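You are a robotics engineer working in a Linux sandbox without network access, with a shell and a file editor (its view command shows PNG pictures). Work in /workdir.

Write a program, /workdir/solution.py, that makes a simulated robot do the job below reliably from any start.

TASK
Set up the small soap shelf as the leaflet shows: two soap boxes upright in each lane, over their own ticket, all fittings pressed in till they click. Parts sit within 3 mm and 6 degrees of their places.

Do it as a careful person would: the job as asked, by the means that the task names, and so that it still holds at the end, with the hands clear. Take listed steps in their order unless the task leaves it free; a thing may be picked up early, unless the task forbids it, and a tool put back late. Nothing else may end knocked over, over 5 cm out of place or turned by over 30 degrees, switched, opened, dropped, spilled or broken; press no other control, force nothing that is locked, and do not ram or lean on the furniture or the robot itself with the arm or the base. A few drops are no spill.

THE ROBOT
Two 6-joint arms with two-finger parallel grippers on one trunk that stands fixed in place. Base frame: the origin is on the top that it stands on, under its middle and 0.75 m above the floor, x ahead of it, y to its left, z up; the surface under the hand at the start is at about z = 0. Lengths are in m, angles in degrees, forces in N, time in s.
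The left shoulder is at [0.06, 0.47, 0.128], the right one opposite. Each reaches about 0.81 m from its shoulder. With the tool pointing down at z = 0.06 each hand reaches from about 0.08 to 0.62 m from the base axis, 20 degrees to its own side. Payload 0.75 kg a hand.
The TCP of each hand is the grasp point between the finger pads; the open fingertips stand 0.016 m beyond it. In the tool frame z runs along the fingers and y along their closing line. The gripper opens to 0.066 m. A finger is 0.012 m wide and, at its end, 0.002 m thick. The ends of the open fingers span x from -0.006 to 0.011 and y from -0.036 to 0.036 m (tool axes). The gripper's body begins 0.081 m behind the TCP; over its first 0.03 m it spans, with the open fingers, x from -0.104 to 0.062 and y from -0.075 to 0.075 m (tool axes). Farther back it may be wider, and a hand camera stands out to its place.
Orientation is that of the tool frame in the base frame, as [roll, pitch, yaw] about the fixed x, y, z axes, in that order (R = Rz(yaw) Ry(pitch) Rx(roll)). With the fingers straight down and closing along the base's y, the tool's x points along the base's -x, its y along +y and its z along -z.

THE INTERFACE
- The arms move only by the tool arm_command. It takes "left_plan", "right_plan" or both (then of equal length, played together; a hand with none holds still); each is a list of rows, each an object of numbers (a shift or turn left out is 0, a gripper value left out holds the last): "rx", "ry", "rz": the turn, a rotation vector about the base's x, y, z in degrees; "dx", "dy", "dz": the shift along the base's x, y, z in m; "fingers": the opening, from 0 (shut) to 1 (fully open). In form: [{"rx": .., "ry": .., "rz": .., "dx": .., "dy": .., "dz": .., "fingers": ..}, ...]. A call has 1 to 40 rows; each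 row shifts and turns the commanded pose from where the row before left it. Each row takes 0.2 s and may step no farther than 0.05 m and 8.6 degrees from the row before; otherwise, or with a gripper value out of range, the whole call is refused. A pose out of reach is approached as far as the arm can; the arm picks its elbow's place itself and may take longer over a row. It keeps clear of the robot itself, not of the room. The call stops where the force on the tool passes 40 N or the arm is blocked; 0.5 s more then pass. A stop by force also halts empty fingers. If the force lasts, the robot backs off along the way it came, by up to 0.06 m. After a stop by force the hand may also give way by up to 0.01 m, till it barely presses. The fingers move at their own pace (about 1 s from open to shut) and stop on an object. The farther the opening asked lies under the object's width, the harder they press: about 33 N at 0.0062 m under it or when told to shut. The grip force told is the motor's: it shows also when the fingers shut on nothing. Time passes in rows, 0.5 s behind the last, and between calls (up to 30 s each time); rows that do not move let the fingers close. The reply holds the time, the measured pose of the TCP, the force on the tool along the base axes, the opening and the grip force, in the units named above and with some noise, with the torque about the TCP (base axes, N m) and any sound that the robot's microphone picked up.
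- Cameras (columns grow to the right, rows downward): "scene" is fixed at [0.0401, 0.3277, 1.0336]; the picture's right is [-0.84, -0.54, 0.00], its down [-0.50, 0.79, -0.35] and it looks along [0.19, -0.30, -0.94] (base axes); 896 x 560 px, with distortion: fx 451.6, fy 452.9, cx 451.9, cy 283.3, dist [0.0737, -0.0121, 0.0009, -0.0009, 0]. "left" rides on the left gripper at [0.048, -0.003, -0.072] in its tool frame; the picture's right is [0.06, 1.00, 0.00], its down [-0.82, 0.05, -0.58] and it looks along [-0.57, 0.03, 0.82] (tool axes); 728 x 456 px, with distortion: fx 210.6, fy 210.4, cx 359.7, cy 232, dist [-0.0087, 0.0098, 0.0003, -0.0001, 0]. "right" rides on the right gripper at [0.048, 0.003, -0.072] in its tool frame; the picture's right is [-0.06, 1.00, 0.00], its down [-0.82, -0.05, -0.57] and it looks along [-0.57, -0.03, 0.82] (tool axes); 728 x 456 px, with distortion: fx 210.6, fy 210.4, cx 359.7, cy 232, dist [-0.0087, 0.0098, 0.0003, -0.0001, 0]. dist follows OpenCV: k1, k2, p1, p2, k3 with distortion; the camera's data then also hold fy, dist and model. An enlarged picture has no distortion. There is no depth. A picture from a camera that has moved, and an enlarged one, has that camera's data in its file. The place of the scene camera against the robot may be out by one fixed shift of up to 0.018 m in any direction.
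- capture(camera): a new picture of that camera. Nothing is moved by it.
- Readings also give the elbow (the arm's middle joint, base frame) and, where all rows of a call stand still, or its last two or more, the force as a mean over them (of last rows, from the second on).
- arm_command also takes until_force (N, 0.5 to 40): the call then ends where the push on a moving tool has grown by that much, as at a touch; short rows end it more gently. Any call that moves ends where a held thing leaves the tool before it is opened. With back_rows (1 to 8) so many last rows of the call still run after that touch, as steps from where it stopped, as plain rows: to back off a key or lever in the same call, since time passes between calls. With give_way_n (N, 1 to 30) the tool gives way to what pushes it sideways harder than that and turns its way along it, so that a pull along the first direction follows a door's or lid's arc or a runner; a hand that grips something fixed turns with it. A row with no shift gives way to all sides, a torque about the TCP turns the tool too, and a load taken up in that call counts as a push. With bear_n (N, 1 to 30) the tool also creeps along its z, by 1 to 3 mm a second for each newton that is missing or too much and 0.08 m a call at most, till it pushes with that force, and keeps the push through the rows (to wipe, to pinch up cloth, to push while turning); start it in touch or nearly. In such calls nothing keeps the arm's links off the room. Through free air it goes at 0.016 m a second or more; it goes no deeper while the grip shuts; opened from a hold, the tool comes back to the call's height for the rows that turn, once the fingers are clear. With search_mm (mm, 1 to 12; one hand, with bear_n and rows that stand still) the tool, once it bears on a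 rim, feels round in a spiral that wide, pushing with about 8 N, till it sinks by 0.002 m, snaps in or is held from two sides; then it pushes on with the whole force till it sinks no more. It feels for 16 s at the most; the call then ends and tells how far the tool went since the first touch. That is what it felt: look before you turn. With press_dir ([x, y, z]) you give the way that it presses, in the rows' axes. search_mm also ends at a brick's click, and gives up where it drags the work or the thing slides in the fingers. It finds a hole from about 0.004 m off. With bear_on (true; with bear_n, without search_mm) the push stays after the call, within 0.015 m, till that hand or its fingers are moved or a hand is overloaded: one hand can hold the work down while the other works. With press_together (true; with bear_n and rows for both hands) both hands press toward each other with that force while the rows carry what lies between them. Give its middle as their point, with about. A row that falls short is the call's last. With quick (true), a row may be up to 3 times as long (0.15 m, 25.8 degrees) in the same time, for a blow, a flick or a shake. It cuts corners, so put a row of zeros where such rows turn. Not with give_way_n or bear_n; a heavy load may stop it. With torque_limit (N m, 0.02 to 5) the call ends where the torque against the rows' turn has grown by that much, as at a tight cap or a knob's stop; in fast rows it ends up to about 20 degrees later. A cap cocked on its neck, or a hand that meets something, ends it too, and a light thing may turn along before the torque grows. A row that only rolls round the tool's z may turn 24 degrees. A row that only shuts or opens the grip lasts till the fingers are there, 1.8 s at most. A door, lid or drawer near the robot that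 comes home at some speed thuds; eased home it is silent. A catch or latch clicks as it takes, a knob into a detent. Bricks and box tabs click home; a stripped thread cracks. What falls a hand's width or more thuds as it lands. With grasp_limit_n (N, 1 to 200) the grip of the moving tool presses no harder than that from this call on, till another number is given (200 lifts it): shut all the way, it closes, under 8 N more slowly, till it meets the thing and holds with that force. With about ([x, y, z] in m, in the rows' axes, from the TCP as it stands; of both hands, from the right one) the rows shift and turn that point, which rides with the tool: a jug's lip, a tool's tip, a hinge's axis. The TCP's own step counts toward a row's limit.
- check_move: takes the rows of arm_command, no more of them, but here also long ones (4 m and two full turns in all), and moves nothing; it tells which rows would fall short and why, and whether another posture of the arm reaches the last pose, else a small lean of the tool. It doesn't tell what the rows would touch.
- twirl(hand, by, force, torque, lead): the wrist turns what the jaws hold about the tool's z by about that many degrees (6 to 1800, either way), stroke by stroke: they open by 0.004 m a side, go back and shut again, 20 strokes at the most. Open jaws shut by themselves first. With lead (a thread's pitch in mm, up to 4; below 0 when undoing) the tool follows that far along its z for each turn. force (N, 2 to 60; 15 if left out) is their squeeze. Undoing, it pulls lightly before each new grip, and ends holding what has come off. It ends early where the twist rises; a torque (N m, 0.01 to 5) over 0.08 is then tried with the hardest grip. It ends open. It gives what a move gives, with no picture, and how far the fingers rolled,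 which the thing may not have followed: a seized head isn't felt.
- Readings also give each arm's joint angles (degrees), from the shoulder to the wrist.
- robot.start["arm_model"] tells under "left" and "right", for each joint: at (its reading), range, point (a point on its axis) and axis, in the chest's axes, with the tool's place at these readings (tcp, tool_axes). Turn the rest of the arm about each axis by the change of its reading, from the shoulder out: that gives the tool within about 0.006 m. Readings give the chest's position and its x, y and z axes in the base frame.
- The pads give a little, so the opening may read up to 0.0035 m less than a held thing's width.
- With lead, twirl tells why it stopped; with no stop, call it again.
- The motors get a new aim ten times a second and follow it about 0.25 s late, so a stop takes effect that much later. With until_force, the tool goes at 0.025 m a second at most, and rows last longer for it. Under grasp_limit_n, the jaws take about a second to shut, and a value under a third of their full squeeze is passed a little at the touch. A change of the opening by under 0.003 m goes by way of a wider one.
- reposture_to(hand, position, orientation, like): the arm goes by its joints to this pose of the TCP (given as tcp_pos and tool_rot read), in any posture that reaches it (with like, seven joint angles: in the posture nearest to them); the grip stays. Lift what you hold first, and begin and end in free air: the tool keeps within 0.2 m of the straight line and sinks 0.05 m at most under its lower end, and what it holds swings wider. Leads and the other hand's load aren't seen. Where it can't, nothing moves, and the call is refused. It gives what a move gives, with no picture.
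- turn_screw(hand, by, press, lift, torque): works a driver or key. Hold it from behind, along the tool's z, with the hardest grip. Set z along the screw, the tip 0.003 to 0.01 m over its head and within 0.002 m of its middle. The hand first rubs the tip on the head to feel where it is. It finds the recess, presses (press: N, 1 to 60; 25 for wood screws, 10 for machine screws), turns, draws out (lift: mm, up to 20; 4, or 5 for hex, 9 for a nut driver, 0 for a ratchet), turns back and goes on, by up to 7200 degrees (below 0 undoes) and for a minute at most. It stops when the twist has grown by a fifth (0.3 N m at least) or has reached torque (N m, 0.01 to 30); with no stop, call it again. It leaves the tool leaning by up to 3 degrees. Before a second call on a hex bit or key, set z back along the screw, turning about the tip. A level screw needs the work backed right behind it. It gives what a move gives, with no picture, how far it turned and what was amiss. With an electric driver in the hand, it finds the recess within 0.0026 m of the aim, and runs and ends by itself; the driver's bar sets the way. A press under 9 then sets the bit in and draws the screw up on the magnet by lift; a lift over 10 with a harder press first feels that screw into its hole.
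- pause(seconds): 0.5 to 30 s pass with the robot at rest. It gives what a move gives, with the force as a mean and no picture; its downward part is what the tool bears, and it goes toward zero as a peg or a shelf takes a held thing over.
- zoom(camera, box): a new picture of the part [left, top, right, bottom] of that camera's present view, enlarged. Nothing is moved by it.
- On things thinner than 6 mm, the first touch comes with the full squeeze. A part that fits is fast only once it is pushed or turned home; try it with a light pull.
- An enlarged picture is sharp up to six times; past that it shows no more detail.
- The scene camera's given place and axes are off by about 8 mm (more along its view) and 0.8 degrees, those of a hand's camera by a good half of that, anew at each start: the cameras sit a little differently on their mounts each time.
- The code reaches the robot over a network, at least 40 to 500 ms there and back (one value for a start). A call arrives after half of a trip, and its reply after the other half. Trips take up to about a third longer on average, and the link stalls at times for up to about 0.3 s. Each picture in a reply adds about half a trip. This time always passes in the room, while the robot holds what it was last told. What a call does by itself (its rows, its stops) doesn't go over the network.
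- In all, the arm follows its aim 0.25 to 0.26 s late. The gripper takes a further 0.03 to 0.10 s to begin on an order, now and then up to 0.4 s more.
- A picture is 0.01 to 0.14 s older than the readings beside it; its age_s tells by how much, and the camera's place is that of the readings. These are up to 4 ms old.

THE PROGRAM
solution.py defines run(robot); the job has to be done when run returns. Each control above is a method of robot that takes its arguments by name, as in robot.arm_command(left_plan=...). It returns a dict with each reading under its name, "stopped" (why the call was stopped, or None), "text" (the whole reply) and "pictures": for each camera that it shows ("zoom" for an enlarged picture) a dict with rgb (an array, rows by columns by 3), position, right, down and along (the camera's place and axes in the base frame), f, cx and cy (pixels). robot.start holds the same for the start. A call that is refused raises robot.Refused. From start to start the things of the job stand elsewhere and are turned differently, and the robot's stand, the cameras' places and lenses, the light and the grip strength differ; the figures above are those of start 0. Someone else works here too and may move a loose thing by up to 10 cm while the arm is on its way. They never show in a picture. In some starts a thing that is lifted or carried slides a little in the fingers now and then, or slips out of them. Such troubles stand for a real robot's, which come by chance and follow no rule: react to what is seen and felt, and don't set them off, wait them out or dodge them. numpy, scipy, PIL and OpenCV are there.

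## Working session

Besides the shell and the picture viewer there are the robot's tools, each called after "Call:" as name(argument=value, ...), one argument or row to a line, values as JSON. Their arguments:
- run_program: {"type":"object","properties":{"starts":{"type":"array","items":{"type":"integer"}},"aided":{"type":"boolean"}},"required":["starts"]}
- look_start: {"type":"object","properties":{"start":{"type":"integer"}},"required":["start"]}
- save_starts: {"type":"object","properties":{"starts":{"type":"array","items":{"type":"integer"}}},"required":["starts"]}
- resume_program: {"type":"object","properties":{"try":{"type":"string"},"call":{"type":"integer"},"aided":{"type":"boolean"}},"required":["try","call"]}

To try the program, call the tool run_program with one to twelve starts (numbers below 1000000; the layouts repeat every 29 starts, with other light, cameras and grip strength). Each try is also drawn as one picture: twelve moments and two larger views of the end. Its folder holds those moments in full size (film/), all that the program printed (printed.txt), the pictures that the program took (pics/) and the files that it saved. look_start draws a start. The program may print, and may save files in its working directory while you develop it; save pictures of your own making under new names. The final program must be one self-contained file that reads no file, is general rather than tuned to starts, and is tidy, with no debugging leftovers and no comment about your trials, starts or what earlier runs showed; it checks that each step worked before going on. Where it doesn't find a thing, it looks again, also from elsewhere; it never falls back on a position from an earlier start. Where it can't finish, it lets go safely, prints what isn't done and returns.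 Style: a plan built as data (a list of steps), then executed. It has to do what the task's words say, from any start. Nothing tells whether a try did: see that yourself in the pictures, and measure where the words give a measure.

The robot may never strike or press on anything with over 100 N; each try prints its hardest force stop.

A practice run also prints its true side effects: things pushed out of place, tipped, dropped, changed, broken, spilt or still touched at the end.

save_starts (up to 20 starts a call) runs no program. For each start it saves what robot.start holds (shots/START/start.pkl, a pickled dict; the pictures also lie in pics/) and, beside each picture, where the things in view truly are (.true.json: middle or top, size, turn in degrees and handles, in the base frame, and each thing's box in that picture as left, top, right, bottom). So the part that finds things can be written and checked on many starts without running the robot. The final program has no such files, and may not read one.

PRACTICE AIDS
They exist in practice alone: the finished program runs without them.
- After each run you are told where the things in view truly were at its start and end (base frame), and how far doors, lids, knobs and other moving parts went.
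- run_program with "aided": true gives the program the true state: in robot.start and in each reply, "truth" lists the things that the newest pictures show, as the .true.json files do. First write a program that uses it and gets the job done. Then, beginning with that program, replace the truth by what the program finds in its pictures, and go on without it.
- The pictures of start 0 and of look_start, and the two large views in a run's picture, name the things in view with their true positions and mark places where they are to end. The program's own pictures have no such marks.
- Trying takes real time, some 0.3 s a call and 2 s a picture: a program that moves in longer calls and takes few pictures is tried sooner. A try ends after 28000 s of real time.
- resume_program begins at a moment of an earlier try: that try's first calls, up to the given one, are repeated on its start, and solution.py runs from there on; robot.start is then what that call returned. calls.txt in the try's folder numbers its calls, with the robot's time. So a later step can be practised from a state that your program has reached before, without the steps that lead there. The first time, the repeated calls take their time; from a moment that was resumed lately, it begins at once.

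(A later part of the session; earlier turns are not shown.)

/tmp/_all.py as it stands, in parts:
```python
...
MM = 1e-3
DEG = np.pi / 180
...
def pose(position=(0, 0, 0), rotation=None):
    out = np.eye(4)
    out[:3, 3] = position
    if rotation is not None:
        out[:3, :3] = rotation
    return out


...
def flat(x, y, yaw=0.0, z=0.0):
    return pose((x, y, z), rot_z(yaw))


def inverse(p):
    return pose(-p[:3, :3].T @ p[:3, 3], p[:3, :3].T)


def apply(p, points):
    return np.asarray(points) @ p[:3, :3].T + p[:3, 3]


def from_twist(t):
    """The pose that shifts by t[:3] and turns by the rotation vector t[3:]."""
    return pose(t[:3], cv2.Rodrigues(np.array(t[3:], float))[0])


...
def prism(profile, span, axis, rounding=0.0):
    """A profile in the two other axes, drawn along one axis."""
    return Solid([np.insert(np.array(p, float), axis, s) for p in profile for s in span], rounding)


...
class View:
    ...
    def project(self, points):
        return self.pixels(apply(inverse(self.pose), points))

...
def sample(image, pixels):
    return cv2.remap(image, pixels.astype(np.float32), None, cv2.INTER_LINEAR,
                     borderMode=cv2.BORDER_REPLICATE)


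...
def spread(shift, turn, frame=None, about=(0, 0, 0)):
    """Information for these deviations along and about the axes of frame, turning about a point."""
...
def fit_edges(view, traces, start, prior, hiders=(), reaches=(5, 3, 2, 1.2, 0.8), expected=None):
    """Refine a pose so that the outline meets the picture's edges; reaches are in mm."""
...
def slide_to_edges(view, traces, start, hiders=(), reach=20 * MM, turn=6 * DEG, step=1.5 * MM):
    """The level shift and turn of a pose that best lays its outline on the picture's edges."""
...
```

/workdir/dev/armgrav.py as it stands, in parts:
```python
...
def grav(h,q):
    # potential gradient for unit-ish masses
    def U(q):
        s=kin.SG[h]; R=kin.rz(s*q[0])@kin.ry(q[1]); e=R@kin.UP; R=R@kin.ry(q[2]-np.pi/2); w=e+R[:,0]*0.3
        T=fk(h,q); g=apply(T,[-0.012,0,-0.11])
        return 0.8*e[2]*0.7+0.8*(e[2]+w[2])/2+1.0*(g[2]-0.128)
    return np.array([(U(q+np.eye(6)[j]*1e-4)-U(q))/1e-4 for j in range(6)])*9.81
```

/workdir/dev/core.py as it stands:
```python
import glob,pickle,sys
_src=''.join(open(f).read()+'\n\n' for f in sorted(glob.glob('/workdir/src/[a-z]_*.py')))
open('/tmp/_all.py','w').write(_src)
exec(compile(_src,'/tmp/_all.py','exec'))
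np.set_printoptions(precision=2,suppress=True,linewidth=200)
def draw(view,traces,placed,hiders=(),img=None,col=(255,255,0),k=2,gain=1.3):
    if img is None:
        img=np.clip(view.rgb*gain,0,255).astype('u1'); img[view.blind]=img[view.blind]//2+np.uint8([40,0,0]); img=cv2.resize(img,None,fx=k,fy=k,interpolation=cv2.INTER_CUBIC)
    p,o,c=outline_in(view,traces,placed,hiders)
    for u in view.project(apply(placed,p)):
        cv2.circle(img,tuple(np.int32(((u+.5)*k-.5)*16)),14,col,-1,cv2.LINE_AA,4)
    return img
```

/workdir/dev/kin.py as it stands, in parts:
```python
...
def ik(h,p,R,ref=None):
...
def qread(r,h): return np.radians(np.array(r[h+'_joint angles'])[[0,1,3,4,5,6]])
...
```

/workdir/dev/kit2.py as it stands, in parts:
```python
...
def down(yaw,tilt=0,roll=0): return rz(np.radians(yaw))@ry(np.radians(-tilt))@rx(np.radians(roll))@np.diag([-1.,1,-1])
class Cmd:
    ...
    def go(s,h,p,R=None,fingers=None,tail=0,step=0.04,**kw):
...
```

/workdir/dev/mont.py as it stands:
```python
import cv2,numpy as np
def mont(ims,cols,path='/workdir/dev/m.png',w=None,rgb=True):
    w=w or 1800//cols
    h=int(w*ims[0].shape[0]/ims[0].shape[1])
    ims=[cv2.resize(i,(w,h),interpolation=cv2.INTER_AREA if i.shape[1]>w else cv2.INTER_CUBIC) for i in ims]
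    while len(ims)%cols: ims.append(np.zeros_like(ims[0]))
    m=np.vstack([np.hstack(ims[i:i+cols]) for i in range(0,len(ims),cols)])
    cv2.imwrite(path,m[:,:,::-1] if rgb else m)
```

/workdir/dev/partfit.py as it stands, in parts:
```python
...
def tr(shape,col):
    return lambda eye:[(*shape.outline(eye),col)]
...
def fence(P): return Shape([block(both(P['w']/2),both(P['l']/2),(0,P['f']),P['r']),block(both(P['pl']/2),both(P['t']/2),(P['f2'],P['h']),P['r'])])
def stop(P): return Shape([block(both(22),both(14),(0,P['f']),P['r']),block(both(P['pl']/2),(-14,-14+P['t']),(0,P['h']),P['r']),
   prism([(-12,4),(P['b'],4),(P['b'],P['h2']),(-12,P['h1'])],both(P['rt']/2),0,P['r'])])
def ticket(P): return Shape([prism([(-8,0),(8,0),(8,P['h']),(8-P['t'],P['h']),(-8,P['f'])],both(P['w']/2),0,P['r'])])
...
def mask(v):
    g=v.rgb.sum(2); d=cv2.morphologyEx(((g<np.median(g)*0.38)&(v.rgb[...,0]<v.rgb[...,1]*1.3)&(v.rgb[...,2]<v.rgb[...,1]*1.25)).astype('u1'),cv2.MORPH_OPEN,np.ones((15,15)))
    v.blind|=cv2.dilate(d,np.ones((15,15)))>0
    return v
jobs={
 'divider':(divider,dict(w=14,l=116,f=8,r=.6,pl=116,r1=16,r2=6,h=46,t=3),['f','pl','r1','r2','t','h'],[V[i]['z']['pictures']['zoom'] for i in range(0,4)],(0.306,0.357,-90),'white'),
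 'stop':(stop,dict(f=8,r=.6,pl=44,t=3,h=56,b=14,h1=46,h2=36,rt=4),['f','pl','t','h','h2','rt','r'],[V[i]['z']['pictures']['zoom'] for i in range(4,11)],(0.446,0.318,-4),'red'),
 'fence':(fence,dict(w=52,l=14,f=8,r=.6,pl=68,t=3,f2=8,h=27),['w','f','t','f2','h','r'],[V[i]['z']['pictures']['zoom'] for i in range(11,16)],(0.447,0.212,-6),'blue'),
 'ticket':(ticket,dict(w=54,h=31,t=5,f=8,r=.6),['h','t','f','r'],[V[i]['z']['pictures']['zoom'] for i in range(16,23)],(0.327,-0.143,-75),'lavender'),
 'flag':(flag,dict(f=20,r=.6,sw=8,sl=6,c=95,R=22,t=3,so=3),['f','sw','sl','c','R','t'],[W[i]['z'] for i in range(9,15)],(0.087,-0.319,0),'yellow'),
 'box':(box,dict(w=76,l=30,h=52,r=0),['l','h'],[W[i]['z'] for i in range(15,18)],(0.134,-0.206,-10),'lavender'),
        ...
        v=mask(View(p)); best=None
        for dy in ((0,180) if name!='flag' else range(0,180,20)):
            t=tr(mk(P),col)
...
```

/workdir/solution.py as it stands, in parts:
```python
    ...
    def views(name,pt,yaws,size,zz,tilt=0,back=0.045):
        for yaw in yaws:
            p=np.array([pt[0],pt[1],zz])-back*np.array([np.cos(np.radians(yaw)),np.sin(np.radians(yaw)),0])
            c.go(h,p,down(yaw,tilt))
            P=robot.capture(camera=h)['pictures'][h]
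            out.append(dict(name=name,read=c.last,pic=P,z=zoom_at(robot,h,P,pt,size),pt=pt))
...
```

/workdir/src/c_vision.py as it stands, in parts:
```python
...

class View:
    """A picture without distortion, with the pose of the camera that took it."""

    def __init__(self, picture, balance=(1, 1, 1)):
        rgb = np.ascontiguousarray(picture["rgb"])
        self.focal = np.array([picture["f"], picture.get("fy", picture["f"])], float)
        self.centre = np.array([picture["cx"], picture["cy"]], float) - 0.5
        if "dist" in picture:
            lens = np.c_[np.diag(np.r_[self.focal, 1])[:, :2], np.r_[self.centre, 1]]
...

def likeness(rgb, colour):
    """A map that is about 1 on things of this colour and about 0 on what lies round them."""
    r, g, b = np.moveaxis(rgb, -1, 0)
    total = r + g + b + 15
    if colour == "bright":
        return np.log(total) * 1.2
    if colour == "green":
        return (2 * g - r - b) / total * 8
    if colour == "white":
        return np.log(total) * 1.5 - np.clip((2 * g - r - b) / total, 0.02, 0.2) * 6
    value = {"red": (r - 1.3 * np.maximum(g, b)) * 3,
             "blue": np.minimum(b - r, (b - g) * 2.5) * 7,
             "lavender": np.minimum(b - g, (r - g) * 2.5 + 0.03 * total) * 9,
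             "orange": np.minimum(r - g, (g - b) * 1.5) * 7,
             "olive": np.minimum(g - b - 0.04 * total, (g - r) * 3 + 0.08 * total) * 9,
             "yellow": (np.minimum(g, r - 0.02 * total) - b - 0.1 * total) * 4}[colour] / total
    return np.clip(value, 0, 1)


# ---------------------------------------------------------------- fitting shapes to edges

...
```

View /workdir/dev/m.png

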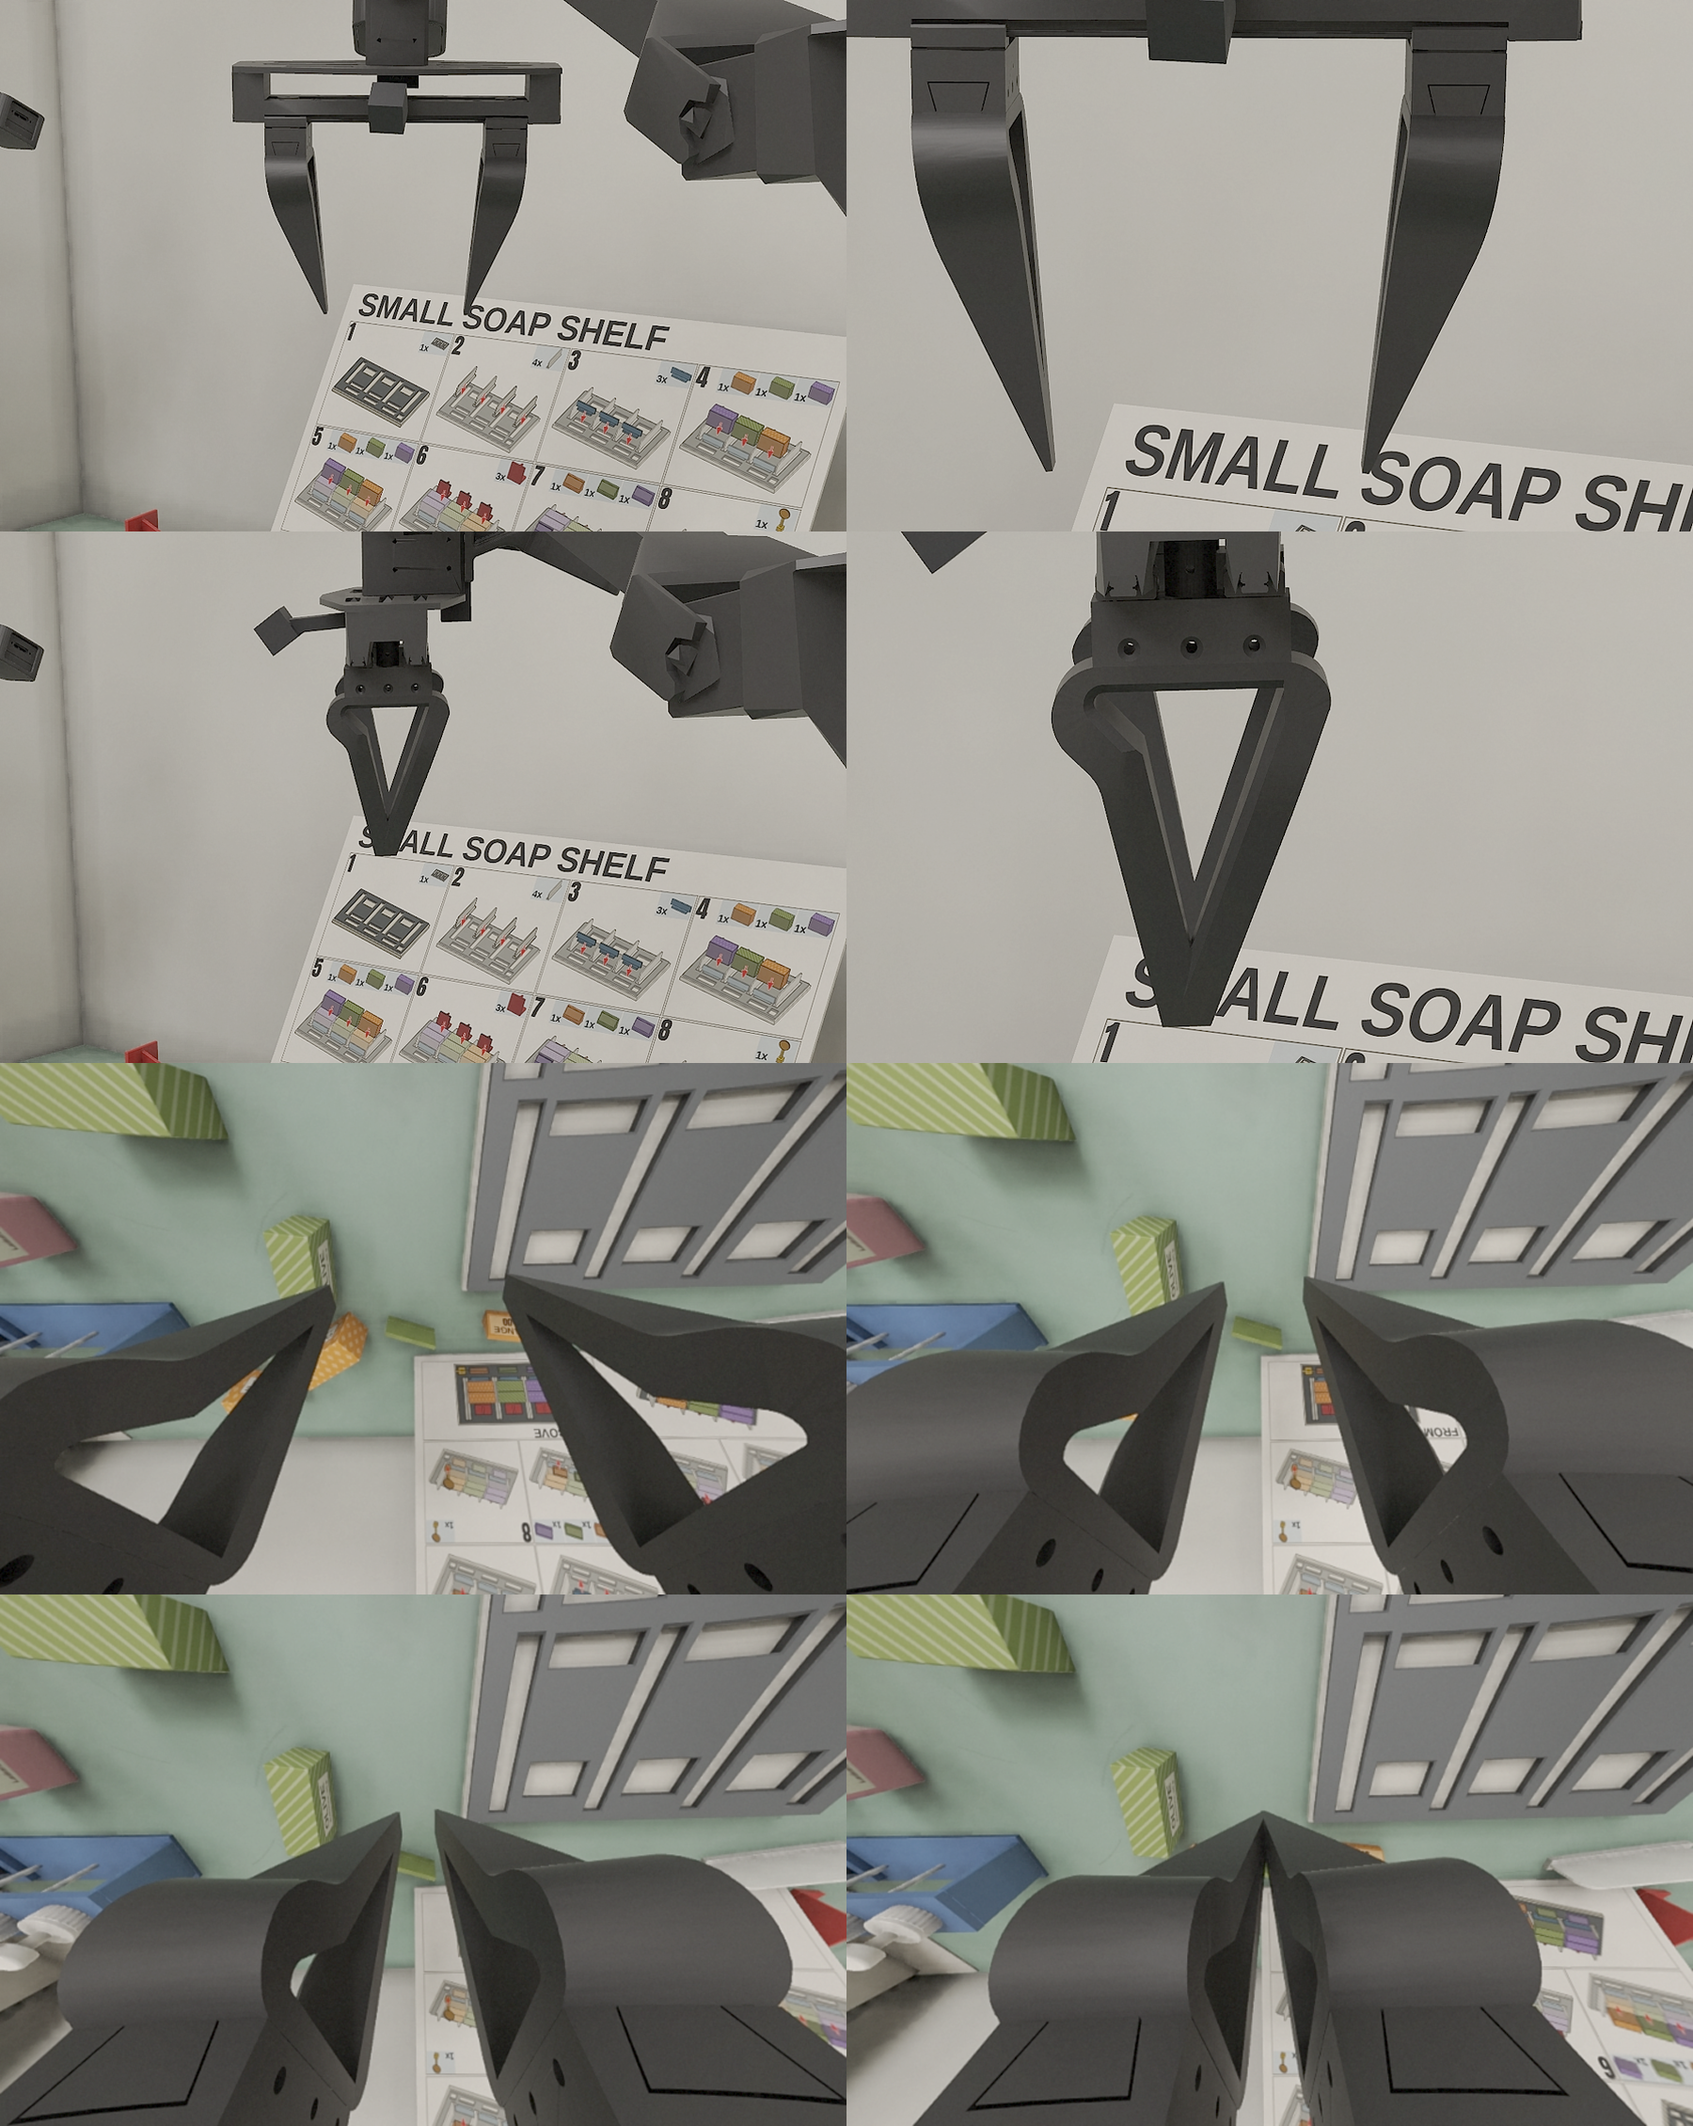

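```bash
cd /workdir/dev; python - <<'E'
s=open('../src/c_vision.py').read()
a=s.index('def likeness'); b=s.index('# ---------------------------------------------------------------- fitting shapes')
s=s[:a]+'''def chroma(rgb):
    """Red and blue against green, which shade leaves alone."""
    level = np.log(rgb + np.float32(4))
    return level[..., 0] - level[..., 1], level[..., 2] - level[..., 1]


def white_balance(rgb):
    """Gains that give the table, which fills much of the picture, its own colour."""
    red, blue = chroma(rgb.astype(np.float32))
    table = (rgb[..., 1] > 50) & (abs(red + 0.22) < 0.16) & (abs(blue + 0.12) < 0.16)
    if table.mean() < 0.03:
        return np.ones(3)
    return np.exp([TABLE[0] - np.median(red[table]), 0, TABLE[1] - np.median(blue[table])])


def likeness(rgb, colour):
    """A map that is higher on things of this colour than on what lies round them."""
    level = np.log(rgb.sum(2) + 15)
    if colour == "bright":
        return level * 1.2
    red, blue = chroma(rgb)
    if colour == "white":
        return level * 1.2 + np.clip(red + 0.5 * blue, -0.3, 0) * 4
    hue, half, least = HUES[colour]
    turned = (red + 0.07 + 1j * (blue + 0.05)) * np.complex64(np.exp(-1j * hue * DEG))
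    strong = np.clip(turned.real / least - 1, 0, 1)
    aside = np.abs(turned.imag) - turned.real * np.float32(np.tan(half * DEG))
    return strong * np.clip(1 - aside / 0.05, 0, 1) * np.clip((rgb.max(2) - 18) / 15, 0, 1)


'''+s[b:]
s=s.replace('''class View:''','''TABLE = (-0.15, -0.09)
HUES = {"blue": (137, 28, 0.08), "lavender": (65, 28, 0.15), "red": (-2, 20, 0.2),
        "orange": (-51, 14, 0.2), "yellow": (-78, 5, 0.28), "olive": (-100, 10, 0.18)}


class View:''',1)
open('../src/c_vision.py','w').write(s)
s=open('partfit.py').read()
s=s.replace("(0,180) if name!='flag'","(0,) if name!='flag'").replace(",'r']","]").replace("(0,P['h']),P['r']),\n   prism([(-12","(P['f']-1,P['h']),P['r']),\n   prism([(-12")
s=s.replace("['f','pl','t','h','h2','rt']","['f','pl','t','h','h1','h2','rt']")
open('partfit.py','w').write(s)
E
time python partfit.py divider stop fence; cp m.png m2.png;  python partfit.py ticket flag box
```

```text
divider 0 1.0 [305.45 357.72   4.09] -89.57178376413208
divider 0 0.85 [308.02 357.01   3.31] -89.41894918404329
divider 0 0.83 [308.16 355.41   2.65] -89.56609818087382
divider 0 0.87 [305.96 355.29   2.51] -89.47631499364817
[0.08 0.92] {'f': '7.53(0.33)', 'pl': '116.14(0.15)', 'r1': '9.71(0.28)', 'r2': '5.97(1.83)', 't': '2.68(0.09)', 'h': '46.62(0.39)'} last step 0.13
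stop 0 0.79 [448.2  315.62   5.1 ] -1.9632268257444525
stop 0 0.99 [447.13 315.71   2.12] -3.075938973019503
stop 0 1.0 [447.87 316.63   2.52] -2.839257271274889
stop 0 0.91 [448.57 317.52   1.85] -2.60352578029619
stop 0 0.86 [443.87 317.6    9.26] -3.241230334354059
stop 0 0.88 [446.42 319.     2.18] -2.6879213332713814
stop 0 0.98 [445.34 318.26   2.37] -2.6040843418772845
[0.06 0.99] {'f': '7.10(0.11)', 'pl': '43.80(0.06)', 't': '3.21(0.04)', 'h': '55.92(0.13)', 'h1': '53.09(0.17)', 'h2': '40.22(0.12)', 'rt': '3.89(0.06)'} last step 0.12
fence 0 0.99 [446.81 212.32   2.76] -5.025499101215715
fence 0 0.98 [448.19 212.68   2.84] -4.937076625280843
fence 0 0.97 [447.93 212.43   4.13] -5.003123116844998
fence 0 1.0 [449.39 210.77   2.73] -5.057891102177958
fence 0 0.87 [448.2  209.92   2.52] -4.838312913522098
[0.07 0.98] {'w': '52.18(0.07)', 'f': '6.97(0.17)', 't': '2.87(0.04)', 'f2': '7.18(0.09)', 'h': '27.01(0.21)'} last step 0.03
ticket 0 0.99 [ 326.05 -143.32   -0.95] -77.14728113548666
ticket 0 0.93 [ 328.14 -142.32   -0.81] -77.55121134207718
ticket 0 1.0 [ 328.66 -141.13   -0.43] -77.3520766834613
ticket 0 0.98 [ 328.27 -138.83   -0.06] -77.08444818544808
ticket 0 1.0 [ 326.6  -137.37   -0.57] -77.11739222462911
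ticket 0 0.97 [ 322.67 -136.24   -3.86] -76.76968734578308
ticket 0 1.0 [ 323.74 -140.46   -0.24] -77.07549832923407
[0.09 0.98] {'h': '31.23(0.15)', 't': '5.19(0.07)', 'f': '8.82(0.20)'} last step 0.02
flag 20 0.69 [ 117.66 -339.06   -3.39] 35.239386312162615
flag 60 0.83 [ 123.01 -339.38   -8.4 ] 42.17555047438328
flag 40 0.72 [ 104.2  -316.57  -13.53] 43.23598215549016
flag 20 0.77 [ 106.34 -311.97   -7.62] 41.95818691019382
flag 20 0.72 [ 103.01 -314.68   -6.11] 41.31977032460257
flag 40 0.85 [ 105.46 -320.77    1.69] 41.55821181215901
[0.16 0.89] {'f': '18.26(0.24)', 'sw': '7.60(0.10)', 'sl': '5.87(0.09)', 'c': '87.00(0.53)', 'R': '21.91(0.11)', 't': '3.23(0.10)'} last step 1.0
box 0 0.91 [ 128.23 -219.26   -1.53] -12.212245443732861
box 0 0.99 [ 128.96 -213.05    2.04] -12.192174197714179
box 0 0.97 [ 126.81 -214.98    1.87] -12.131928849666329
[0.13 0.97] {'l': '29.62(0.06)', 'h': '52.71(0.28)'} last step 0.02
real	0m11.069s
user	0m8.671s
sys	0m0.503s
```

View /workdir/dev/m.png

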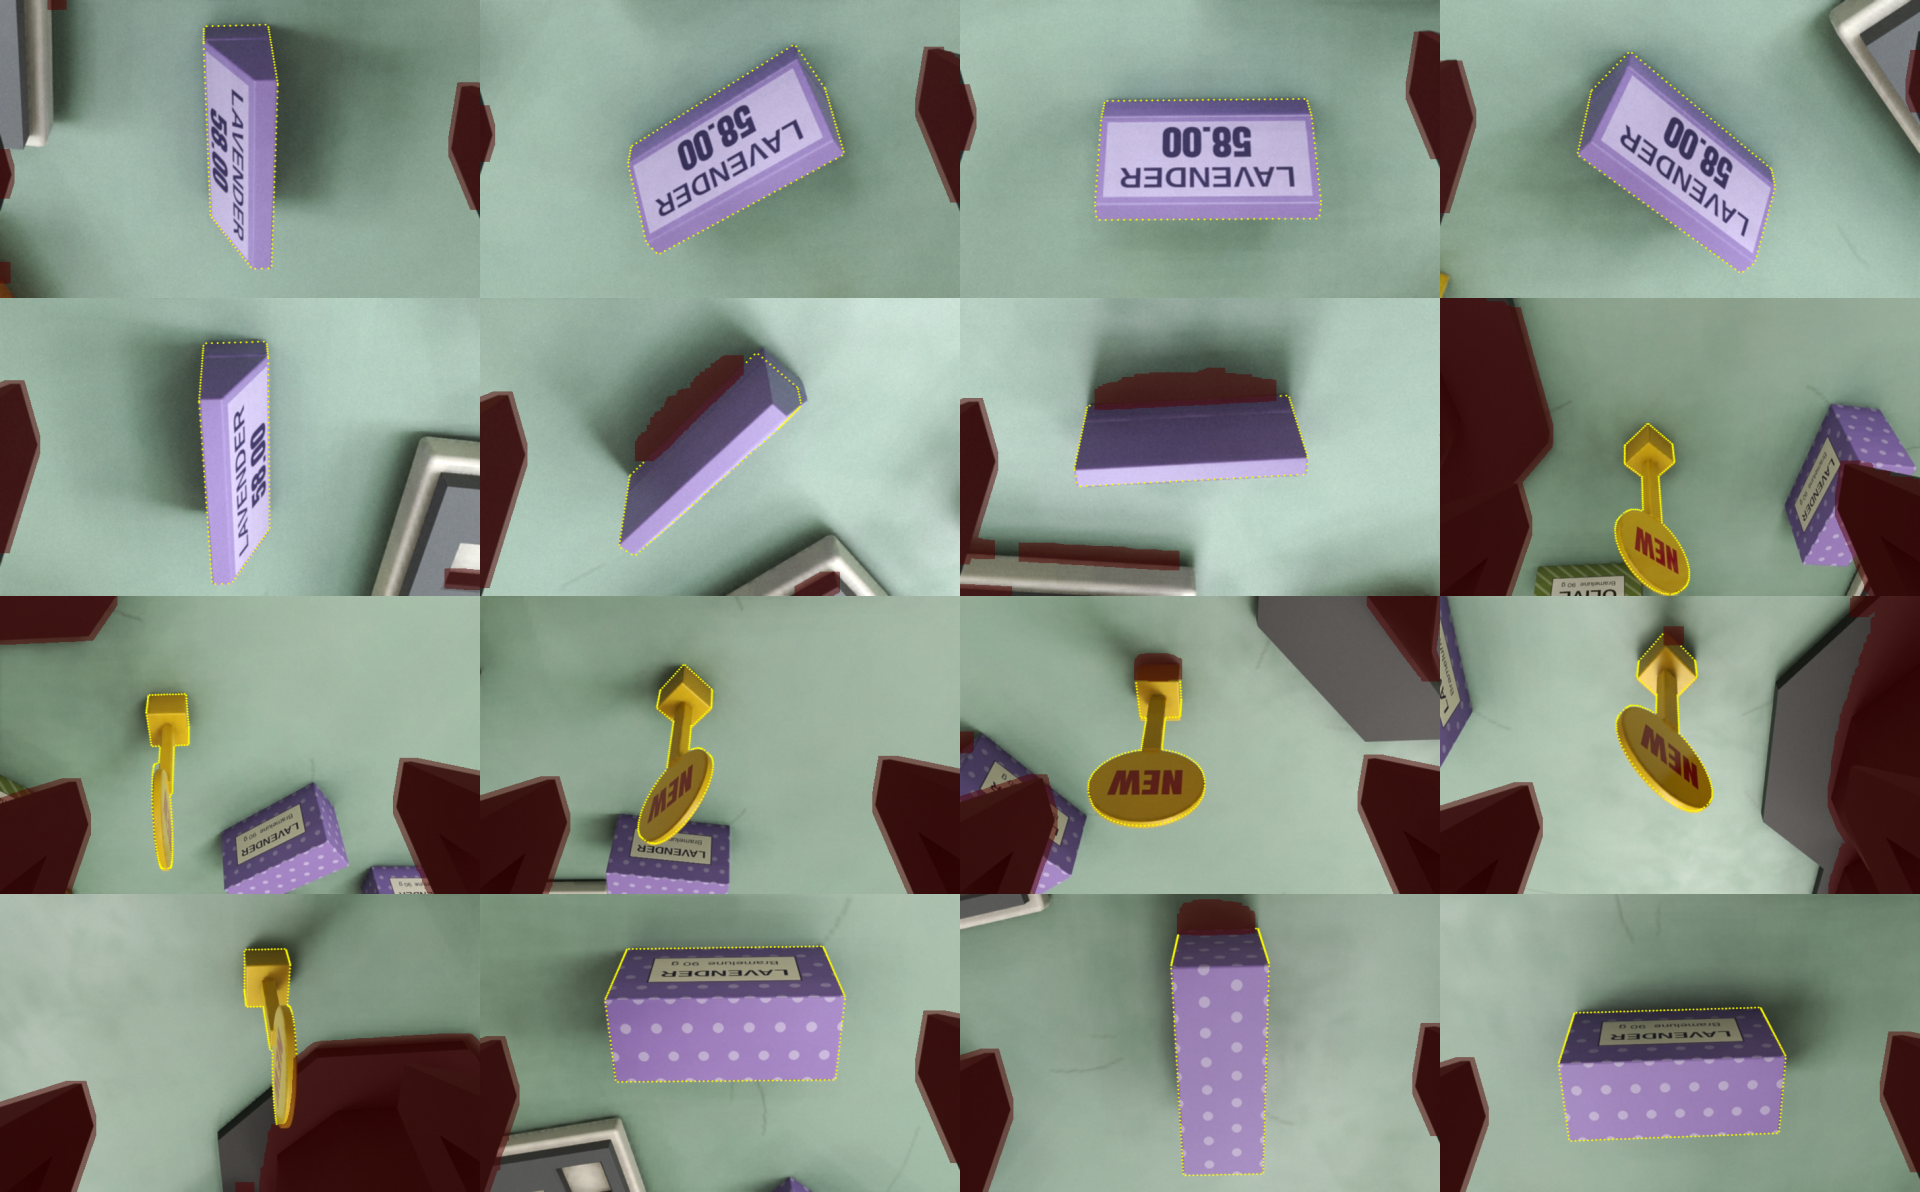

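```bash
cd /workdir/dev; sed -i 's/c=95,R=22/c=82,R=22/; s/(0.087,-0.319,0)/(0.107,-0.317,0)/; s/range(0,180,20)/(41,)/; s/dict(f=20,r=.6,sw=8/dict(f=18,r=.6,sw=8/' partfit.py; python partfit.py flag | tail -7
cat > t1.py <<'E'
import sys; sys.argv=sys.argv[:1]
src=open('partfit.py').read().split('ims=[]')[0]; exec(src)
mk,P,free,pics,(x,y,yaw),col=jobs['divider']; P.update(f=7,r1=10,r2=10)
ims=[]
for i in (1,2):
    v=mask(View(pics[i])); t=tr(mk(P),col)
    T=slide_to_edges(v,t,flat(x,y,(yaw)*DEG),reach=30*MM,turn=8*DEG,step=2*MM)
    f=fit_edges(v,t,T,spread(0.015,4*DEG),reaches=(6,5,4,3,2,1.2,.8,.8))
    yy,zz=np.meshgrid(np.arange(-65,65,.15),np.arange(52,-4,-.15))
    side=np.sign(apply(inverse(f.pose),v.pose[:3,3])[0])
    px=v.project(apply(f.pose,np.stack([yy*0+1.5*side,yy,zz],-1)*MM))
    ims.append(np.clip(sample(v.rgb,px)*1.4,0,255).astype('u1'))
S=pickle.load(open('../runs/008_start15/views.pkl','rb'))
a=S[1]['z']['rgb'][430:563,450:700]; ims.append(cv2.resize(a,(ims[0].shape[1],ims[0].shape[0]),interpolation=cv2.INTER_CUBIC))
a=S[0]['z']['rgb'][370:490,450:700]; ims.append(cv2.resize(a,(ims[0].shape[1],ims[0].shape[0]),interpolation=cv2.INTER_CUBIC))
mont(ims,2,w=866)
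E
python t1.py; ls ../runs/00[2-4]*/ ../runs/00[2-4]*/pics | head -80
```

```text
flag 41 0.99 [ 116.14 -339.04   -1.15] 40.79308407649852
flag 41 0.91 [ 120.75 -340.72   -5.35] 42.04223594701461
flag 41 0.98 [ 102.99 -322.33   -1.76] 42.89751212732594
flag 41 0.92 [ 107.13 -312.67    4.9 ] 42.207500629938224
flag 41 0.98 [ 107.31 -314.76    5.08] 41.618611797256186
flag 41 0.96 [ 106.14 -319.89    3.55] 40.73812638787612
[0.1  0.97] {'f': '18.21(0.19)', 'sw': '7.60(0.11)', 'sl': '5.89(0.09)', 'c': '82.67(0.40)', 'R': '22.04(0.09)', 't': '2.99(0.10)'} last step 0.02
../runs/002_start1/:
pics

../runs/002_start1/pics:
000_left.json
000_left.png
000_right.json
000_right.png
000_scene.json
000_scene.png

../runs/003_start3/:
calls.txt
film
film.png
pics
printed.txt
solution.py

../runs/003_start3/pics:
000_left.json
000_left.png
000_right.json
000_right.png
000_scene.json
000_scene.png
002_scene.json
002_scene.png
003_zoom.json
003_zoom.png
004_zoom.json
004_zoom.png
005_zoom.json
005_zoom.png
006_zoom.json
006_zoom.png
007_zoom.json
007_zoom.png
008_zoom.json
008_zoom.png
009_zoom.json
009_zoom.png
010_zoom.json
010_zoom.png
011_zoom.json
011_zoom.png

../runs/004_start0/:
calls.txt
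film
film.png
pics
printed.txt
solution.py
survey.pkl

../runs/004_start0/pics:
000_left.json
000_left.png
000_right.json
000_right.png
000_scene.json
000_scene.png
002_scene.json
002_scene.png
003_zoom.json
003_zoom.png
004_zoom.json
004_zoom.png
005_zoom.json
005_zoom.png

../runs/004_start1/:
calls.txt
film
film.png
pics
printed.txt
solution.py
survey.pkl
```

View /workdir/dev/m.png

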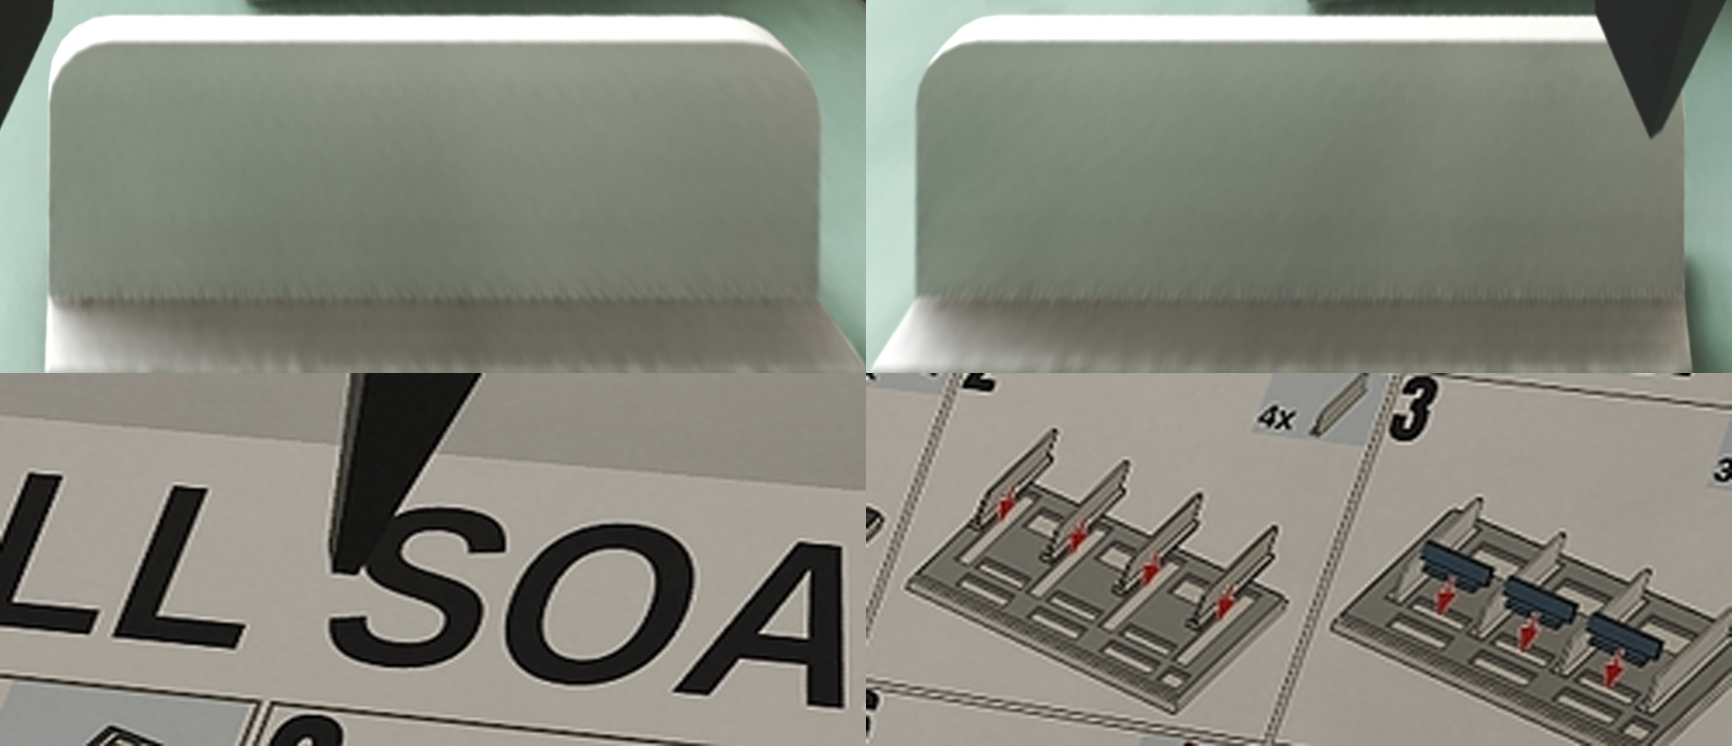

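```bash
cd /workdir/dev; cat armgrav.py; cat > t2.py <<'E'
from core import *
import kin
from armgrav import grav
def fk(h,q): return pose(*kin.fk(h,q))
def jac(h,q):
    T=fk(h,q); J=[]
    for j in range(6):
        U=fk(h,q+np.eye(6)[j]*1e-5); J.append(np.r_[U[:3,3]-T[:3,3],Rotation.from_matrix(U[:3,:3]@T[:3,:3].T).as_rotvec()]/1e-5)
    return np.array(J).T
for s in (10,11):
  out,log,b,st=pickle.load(open(f'../runs/007_start{s}/cal.pkl','rb'))
  for h in('left','right'):
    L=[l for l in log if l[0]==h]
    q0=kin.ik(h,*kin.pose(st,h)); T0=fk(h,q0)
    QM=np.array([kin.ik(h,*kin.pose(l[3],h)) for l in L]); TS=[fk(h,l[2]) for l in L]; MV=np.array([l[2]-l[1] for l in L])/DEG
    TAU=np.array([jac(h,q).T@np.r_[l[3][h+'_force'],l[3][h+'_moment']] for q,l in zip(QM,L)])
    G=np.array([grav(h,q) for q in QM])
    def lag(p):
        S=T0@from_twist(p[:6]*[MM,MM,MM,DEG,DEG,DEG])
        QC=np.array([kin.ik(h,S[:3,3]+T[:3,3]-T0[:3,3],T[:3,:3]@T0[:3,:3].T@S[:3,:3]) for T in TS])
        return (QM-QC)/DEG
    def res(p,full=False):
        r=lag(p)-p[6:12]-p[12:18]*TAU-p[18:24]*G
        return r if full else np.r_[r.ravel(),p[:12]*0.02,p[18:]*0.02]
    p=least_squares(res,np.zeros(24)).x; r=res(p,True)
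    print(s,h,len(L),'rms',r.std(0),'init',p[:6],'\n   bias',p[6:12],'deg/Nm',p[12:18],'kp',57.3/p[12:18],'g',p[18:])
    print('   tau+',[np.median(TAU[MV[:,j]>3,j]).round(2) for j in range(6)],'tau-',[np.median(TAU[MV[:,j]<-3,j]).round(2) for j in range(6)])
print(L[3][3]['text'])
for l,t,g in list(zip(L,TAU,G))[:24]: print(((l[2]-l[1])/DEG).round(0),t,g[1:3])
E
python t2.py
```

```text
from core import *
import kin
def fk(h,q): return pose(*kin.fk(h,q))
def grav(h,q):
    # potential gradient for unit-ish masses
    def U(q):
        s=kin.SG[h]; R=kin.rz(s*q[0])@kin.ry(q[1]); e=R@kin.UP; R=R@kin.ry(q[2]-np.pi/2); w=e+R[:,0]*0.3
        T=fk(h,q); g=apply(T,[-0.012,0,-0.11])
        return 0.8*e[2]*0.7+0.8*(e[2]+w[2])/2+1.0*(g[2]-0.128)
    return np.array([(U(q+np.eye(6)[j]*1e-4)-U(q))/1e-4 for j in range(6)])*9.81
10 left 85 rms [0.17 0.7  0.26 0.19 0.22 0.19] init [ 0.28  0.52 -9.19  1.13 -0.91  0.05] 
   bias [-0.03  3.16 -0.88 -0.01  0.24 -0.07] deg/Nm [ 0.17  0.46  0.21 -0.14  0.07  2.31] kp [ 335.37  123.57  268.94 -417.73  854.18   24.85] g [ 0.    0.25 -0.25 -0.8  -0.84  2.78]
   tau+ [np.float64(0.03), np.float64(0.67), np.float64(-1.72), np.float64(-0.02), np.float64(-0.2), np.float64(-0.01)] tau- [np.float64(0.11), np.float64(0.0), np.float64(1.94), np.float64(-0.0), np.float64(-0.89), np.float64(0.01)]
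10 right 49 rms [0.19 0.89 0.27 0.21 0.27 0.23] init [ 1.7  -0.02 -5.17 -0.67 -1.01 -0.16] 
   bias [-0.13  3.58 -4.57  0.03  0.31 -0.15] deg/Nm [-0.04  0.26  0.27  0.58 -0.03  2.58] kp [-1467.67   218.83   210.92    99.37 -1900.67    22.22] g [-0.    0.33 -1.05 -1.27 -1.03 -3.03]
   tau+ [np.float64(0.01), np.float64(0.69), np.float64(-1.65), np.float64(-0.08), np.float64(-0.29), np.float64(-0.01)] tau- [np.float64(0.1), np.float64(-0.09), np.float64(2.12), np.float64(0.1), np.float64(-0.49), np.float64(0.02)]
11 left 85 rms [0.21 0.74 0.43 0.19 0.35 0.22] init [ 3.01  2.59 -8.33  0.88 -0.91  0.1 ] 
   bias [-0.03  3.16  7.3   0.    0.21 -0.02] deg/Nm [-0.06  0.06  0.14 -0.12  0.1   5.03] kp [-1035.38  1035.8    409.7   -470.36   565.94    11.39] g [ 0.    0.14  1.88 -1.44 -2.05 -2.59]
   tau+ [np.float64(0.11), np.float64(0.33), np.float64(-1.7), np.float64(-0.0), np.float64(-0.24), np.float64(-0.01)] tau- [np.float64(-0.04), np.float64(0.07), np.float64(2.05), np.float64(-0.01), np.float64(-0.02), np.float64(0.03)]
11 right 49 rms [0.26 1.06 0.86 0.2  0.51 0.28] init [-2.95 -2.68 -9.51 -1.04 -1.08  0.13] 
   bias [ 0.41  1.94 -0.1  -0.03  0.36  0.17] deg/Nm [-0.21 -0.04  0.29  0.75 -0.13  0.53] kp [ -274.87 -1330.31   200.01    76.17  -454.8    107.32] g [ 0.    0.11 -0.08 -1.19 -1.04 -0.99]
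   tau+ [np.float64(-0.07), np.float64(1.02), np.float64(-1.62), np.float64(-0.05), np.float64(1.11), np.float64(-0.0)] tau- [np.float64(-0.02), np.float64(-0.11), np.float64(1.99), np.float64(0.07), np.float64(-0.68), np.float64(-0.0)]
t: 122.1
left_tcp_pos: [0.3339, 0.4209, 0.271]
left_tool_rot: [-179.4, -0.5, 179.8]
left_force: [2.8, -0.6, 0.1]
left_moment: [-0.05, -0.05, -0.02]
left_gripper_width: 0.0659
left_grip_force: 0.1
left_joint angles: [9.7, -14.6, 0.0, 97.5, 0.7, 97.6, 9.6]
left_elbow: [0.0421, 0.473, 0.433]
right_tcp_pos: [0.4114, -0.155, 0.2471]
right_tool_rot: [-174.4, 8.1, -6.8]
right_force: [8.1, 6.0, 3.1]
right_moment: [-0.13, 0.07, 0.03]
right_gripper_width: 0.0659
right_grip_force: 0.1
right_joint angles: [37.8, 26.2, 0.0, 49.7, 10.0, 105.7, -132.5]
right_elbow: [0.2069, -0.356, 0.371]
right joints allow a turn about the tool's z of: [300.0, -40.0]
chest position: [0.0, 0.0001, 0.1281]
chest axes: [[1.0, 0.0, 0.0], [0.0, 1.0, 0.0], [0.0, 0.0, 1.0]]
[-45. -50.  57.  -0.  -8. -45.] [ 0.02 -0.71 -1.8   0.06 -0.57  0.04] [-3.79 -4.19]
[  62.   33.  -36.   -2.  -18. -173.] [-0.06  0.8   2.   -0.02  1.54 -0.  ] [-7.81 -4.19]
[-13.  17. -31. -14.  22.  11.] [-0.55  0.76  0.97 -0.06  1.   -0.04] [-9.2  -3.58]
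[-22. -12.  23.  26.  -1.  19.] [-0.41 -0.12 -1.99 -0.07 -1.85 -0.01] [-8.19 -3.89]
[ 38.  -5.  14. -23. -30.   7.] [ 0.15  0.1  -2.1  -0.12 -1.8  -0.  ] [-8.13 -4.33]
[-26.  26. -32.  22.  31.   6.] [ 0.04  1.22  2.09 -0.12  1.94  0.03] [-9.9 -3.9]
[4. 4. 4. 4. 4. 4.] [-0.09 -0.85 -0.55 -0.03 -0.14 -0.01] [-10.    -3.84]
[-4. -4. -4. -4. -4. -4.] [0.52 0.72 0.58 0.2  0.25 0.03] [-10.05  -3.89]
[-4. -4. -4. -4. -4. -4.] [-0.06 -0.34  0.29  0.05  0.82 -0.01] [-9.83 -3.75]
[4. 4. 4. 4. 4. 4.] [-0.28 -1.31 -1.03 -0.08 -0.54  0.04] [-9.97 -3.88]
[ -6. -26.  42.  11. -22.   9.] [-0.57 -0.24 -1.79  0.05 -1.26  0.  ] [-7.85 -4.08]
[ 20. -24.  17. -21.  -0.  14.] [-0.07 -0.11 -1.44 -0.   -1.01  0.01] [-5.21 -4.23]
[-31.  34. -48.  28.  30.  29.] [ 0.93  1.03  1.98 -0.13  1.5   0.  ] [-8.48 -3.86]
[ 44.  -3.  13. -49. -12.   1.] [ 0.73 -0.52 -2.24 -0.07 -1.76 -0.02] [-8.57 -4.06]
[-19.   6. -14.  29. -18.  19.] [ 0.32  1.22  2.39 -0.06  2.   -0.01] [-9.29 -4.38]
[ 14. -34.  58.  -8. -15.   6.] [-0.62 -0.07 -1.33 -0.27 -0.8   0.  ] [-5.51 -4.28]
[-29.  12. -41.  -4.  34.  54.] [ 0.28  0.3   1.68  0.23  1.21 -0.04] [-6.67 -4.17]
[ 23.  29. -21. -18.  -2.  39.] [-0.32  1.08  2.17  0.27  1.87 -0.02] [-9.59 -4.16]
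[4. 4. 4. 4. 4. 4.] [ 0.26 -0.32 -0.5  -0.04 -0.4   0.03] [-9.75 -4.05]
[-4. -4. -4. -4. -4. -4.] [ 0.29  0.47  0.01  0.18 -0.19 -0.  ] [-9.72 -4.15]
[-4. -4. -4. -4. -4. -4.] [-0.11  1.02  0.52  0.19  0.04  0.02] [-9.47 -4.23]
[4. 4. 4. 4. 4. 4.] [ 0.14 -0.68 -0.77 -0.17 -0.46  0.02] [-9.52 -4.18]
[ -0. -40.  45.  19. -16.  33.] [ 0.29 -0.36 -1.64  0.03 -0.98 -0.  ] [-5.83 -4.3 ]
[  3.  34. -51. -10.  15.   5.] [-0.48  1.41  2.29  0.09  1.88 -0.05] [-9.   -4.06]
```

```bash
cd /workdir; cat > solution.py <<'E'
import sys; sys.path.insert(0,'/workdir/dev')
from kit2 import *
import time
def run(robot):
    c=Cmd(robot); out=[]
    c.go('right',[0.33,-0.42,0.27],down(0))
    h='left'
    c.go(h,[0.35,0.08,0.2],down(0))
    q=c.q[h].copy()
    def rec(tag): out.append((tag,c.q[h].copy(),ik(h,*pose(c.last,h)),c.last['t'],c.last[h+'_force'],c.last[h+'_moment'],qread(c.last,h)))
    step=np.radians([.1,.3,.15,.1,.1,.1])
    for sg in (1,-1):
        c.go(h,q-sg*np.radians(5)); rec('far')
        c.go(h,q); rec('in')
        for k in range(1,4):
            c.go(h,q+sg*step*k); rec('on')
        for k in range(2,-13,-1):
            c.go(h,q+sg*step*k); rec('back')
        for s in (0.5,1,2,4,8,16):
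            c.last=robot.pause(seconds=s); rec('pause')
        for k in range(-13,-18,-1):
            c.go(h,q+sg*step*k); rec('on')
    for sg in (1,-1):
      for st in (0.04,0.01,0.003):
        c.go(h,q-sg*np.radians(5)); rec('far')
        c.go(h,q,step=st); rec('in%g'%st)
        c.go(h,q); rec('still')
        c.go(h,q); rec('still')
    print(c.last['text'])
    print(robot.pause(seconds=1)['text'])
    pickle.dump((q,out),open('steps.pkl','wb'))
E
```

```text
(no output)
```

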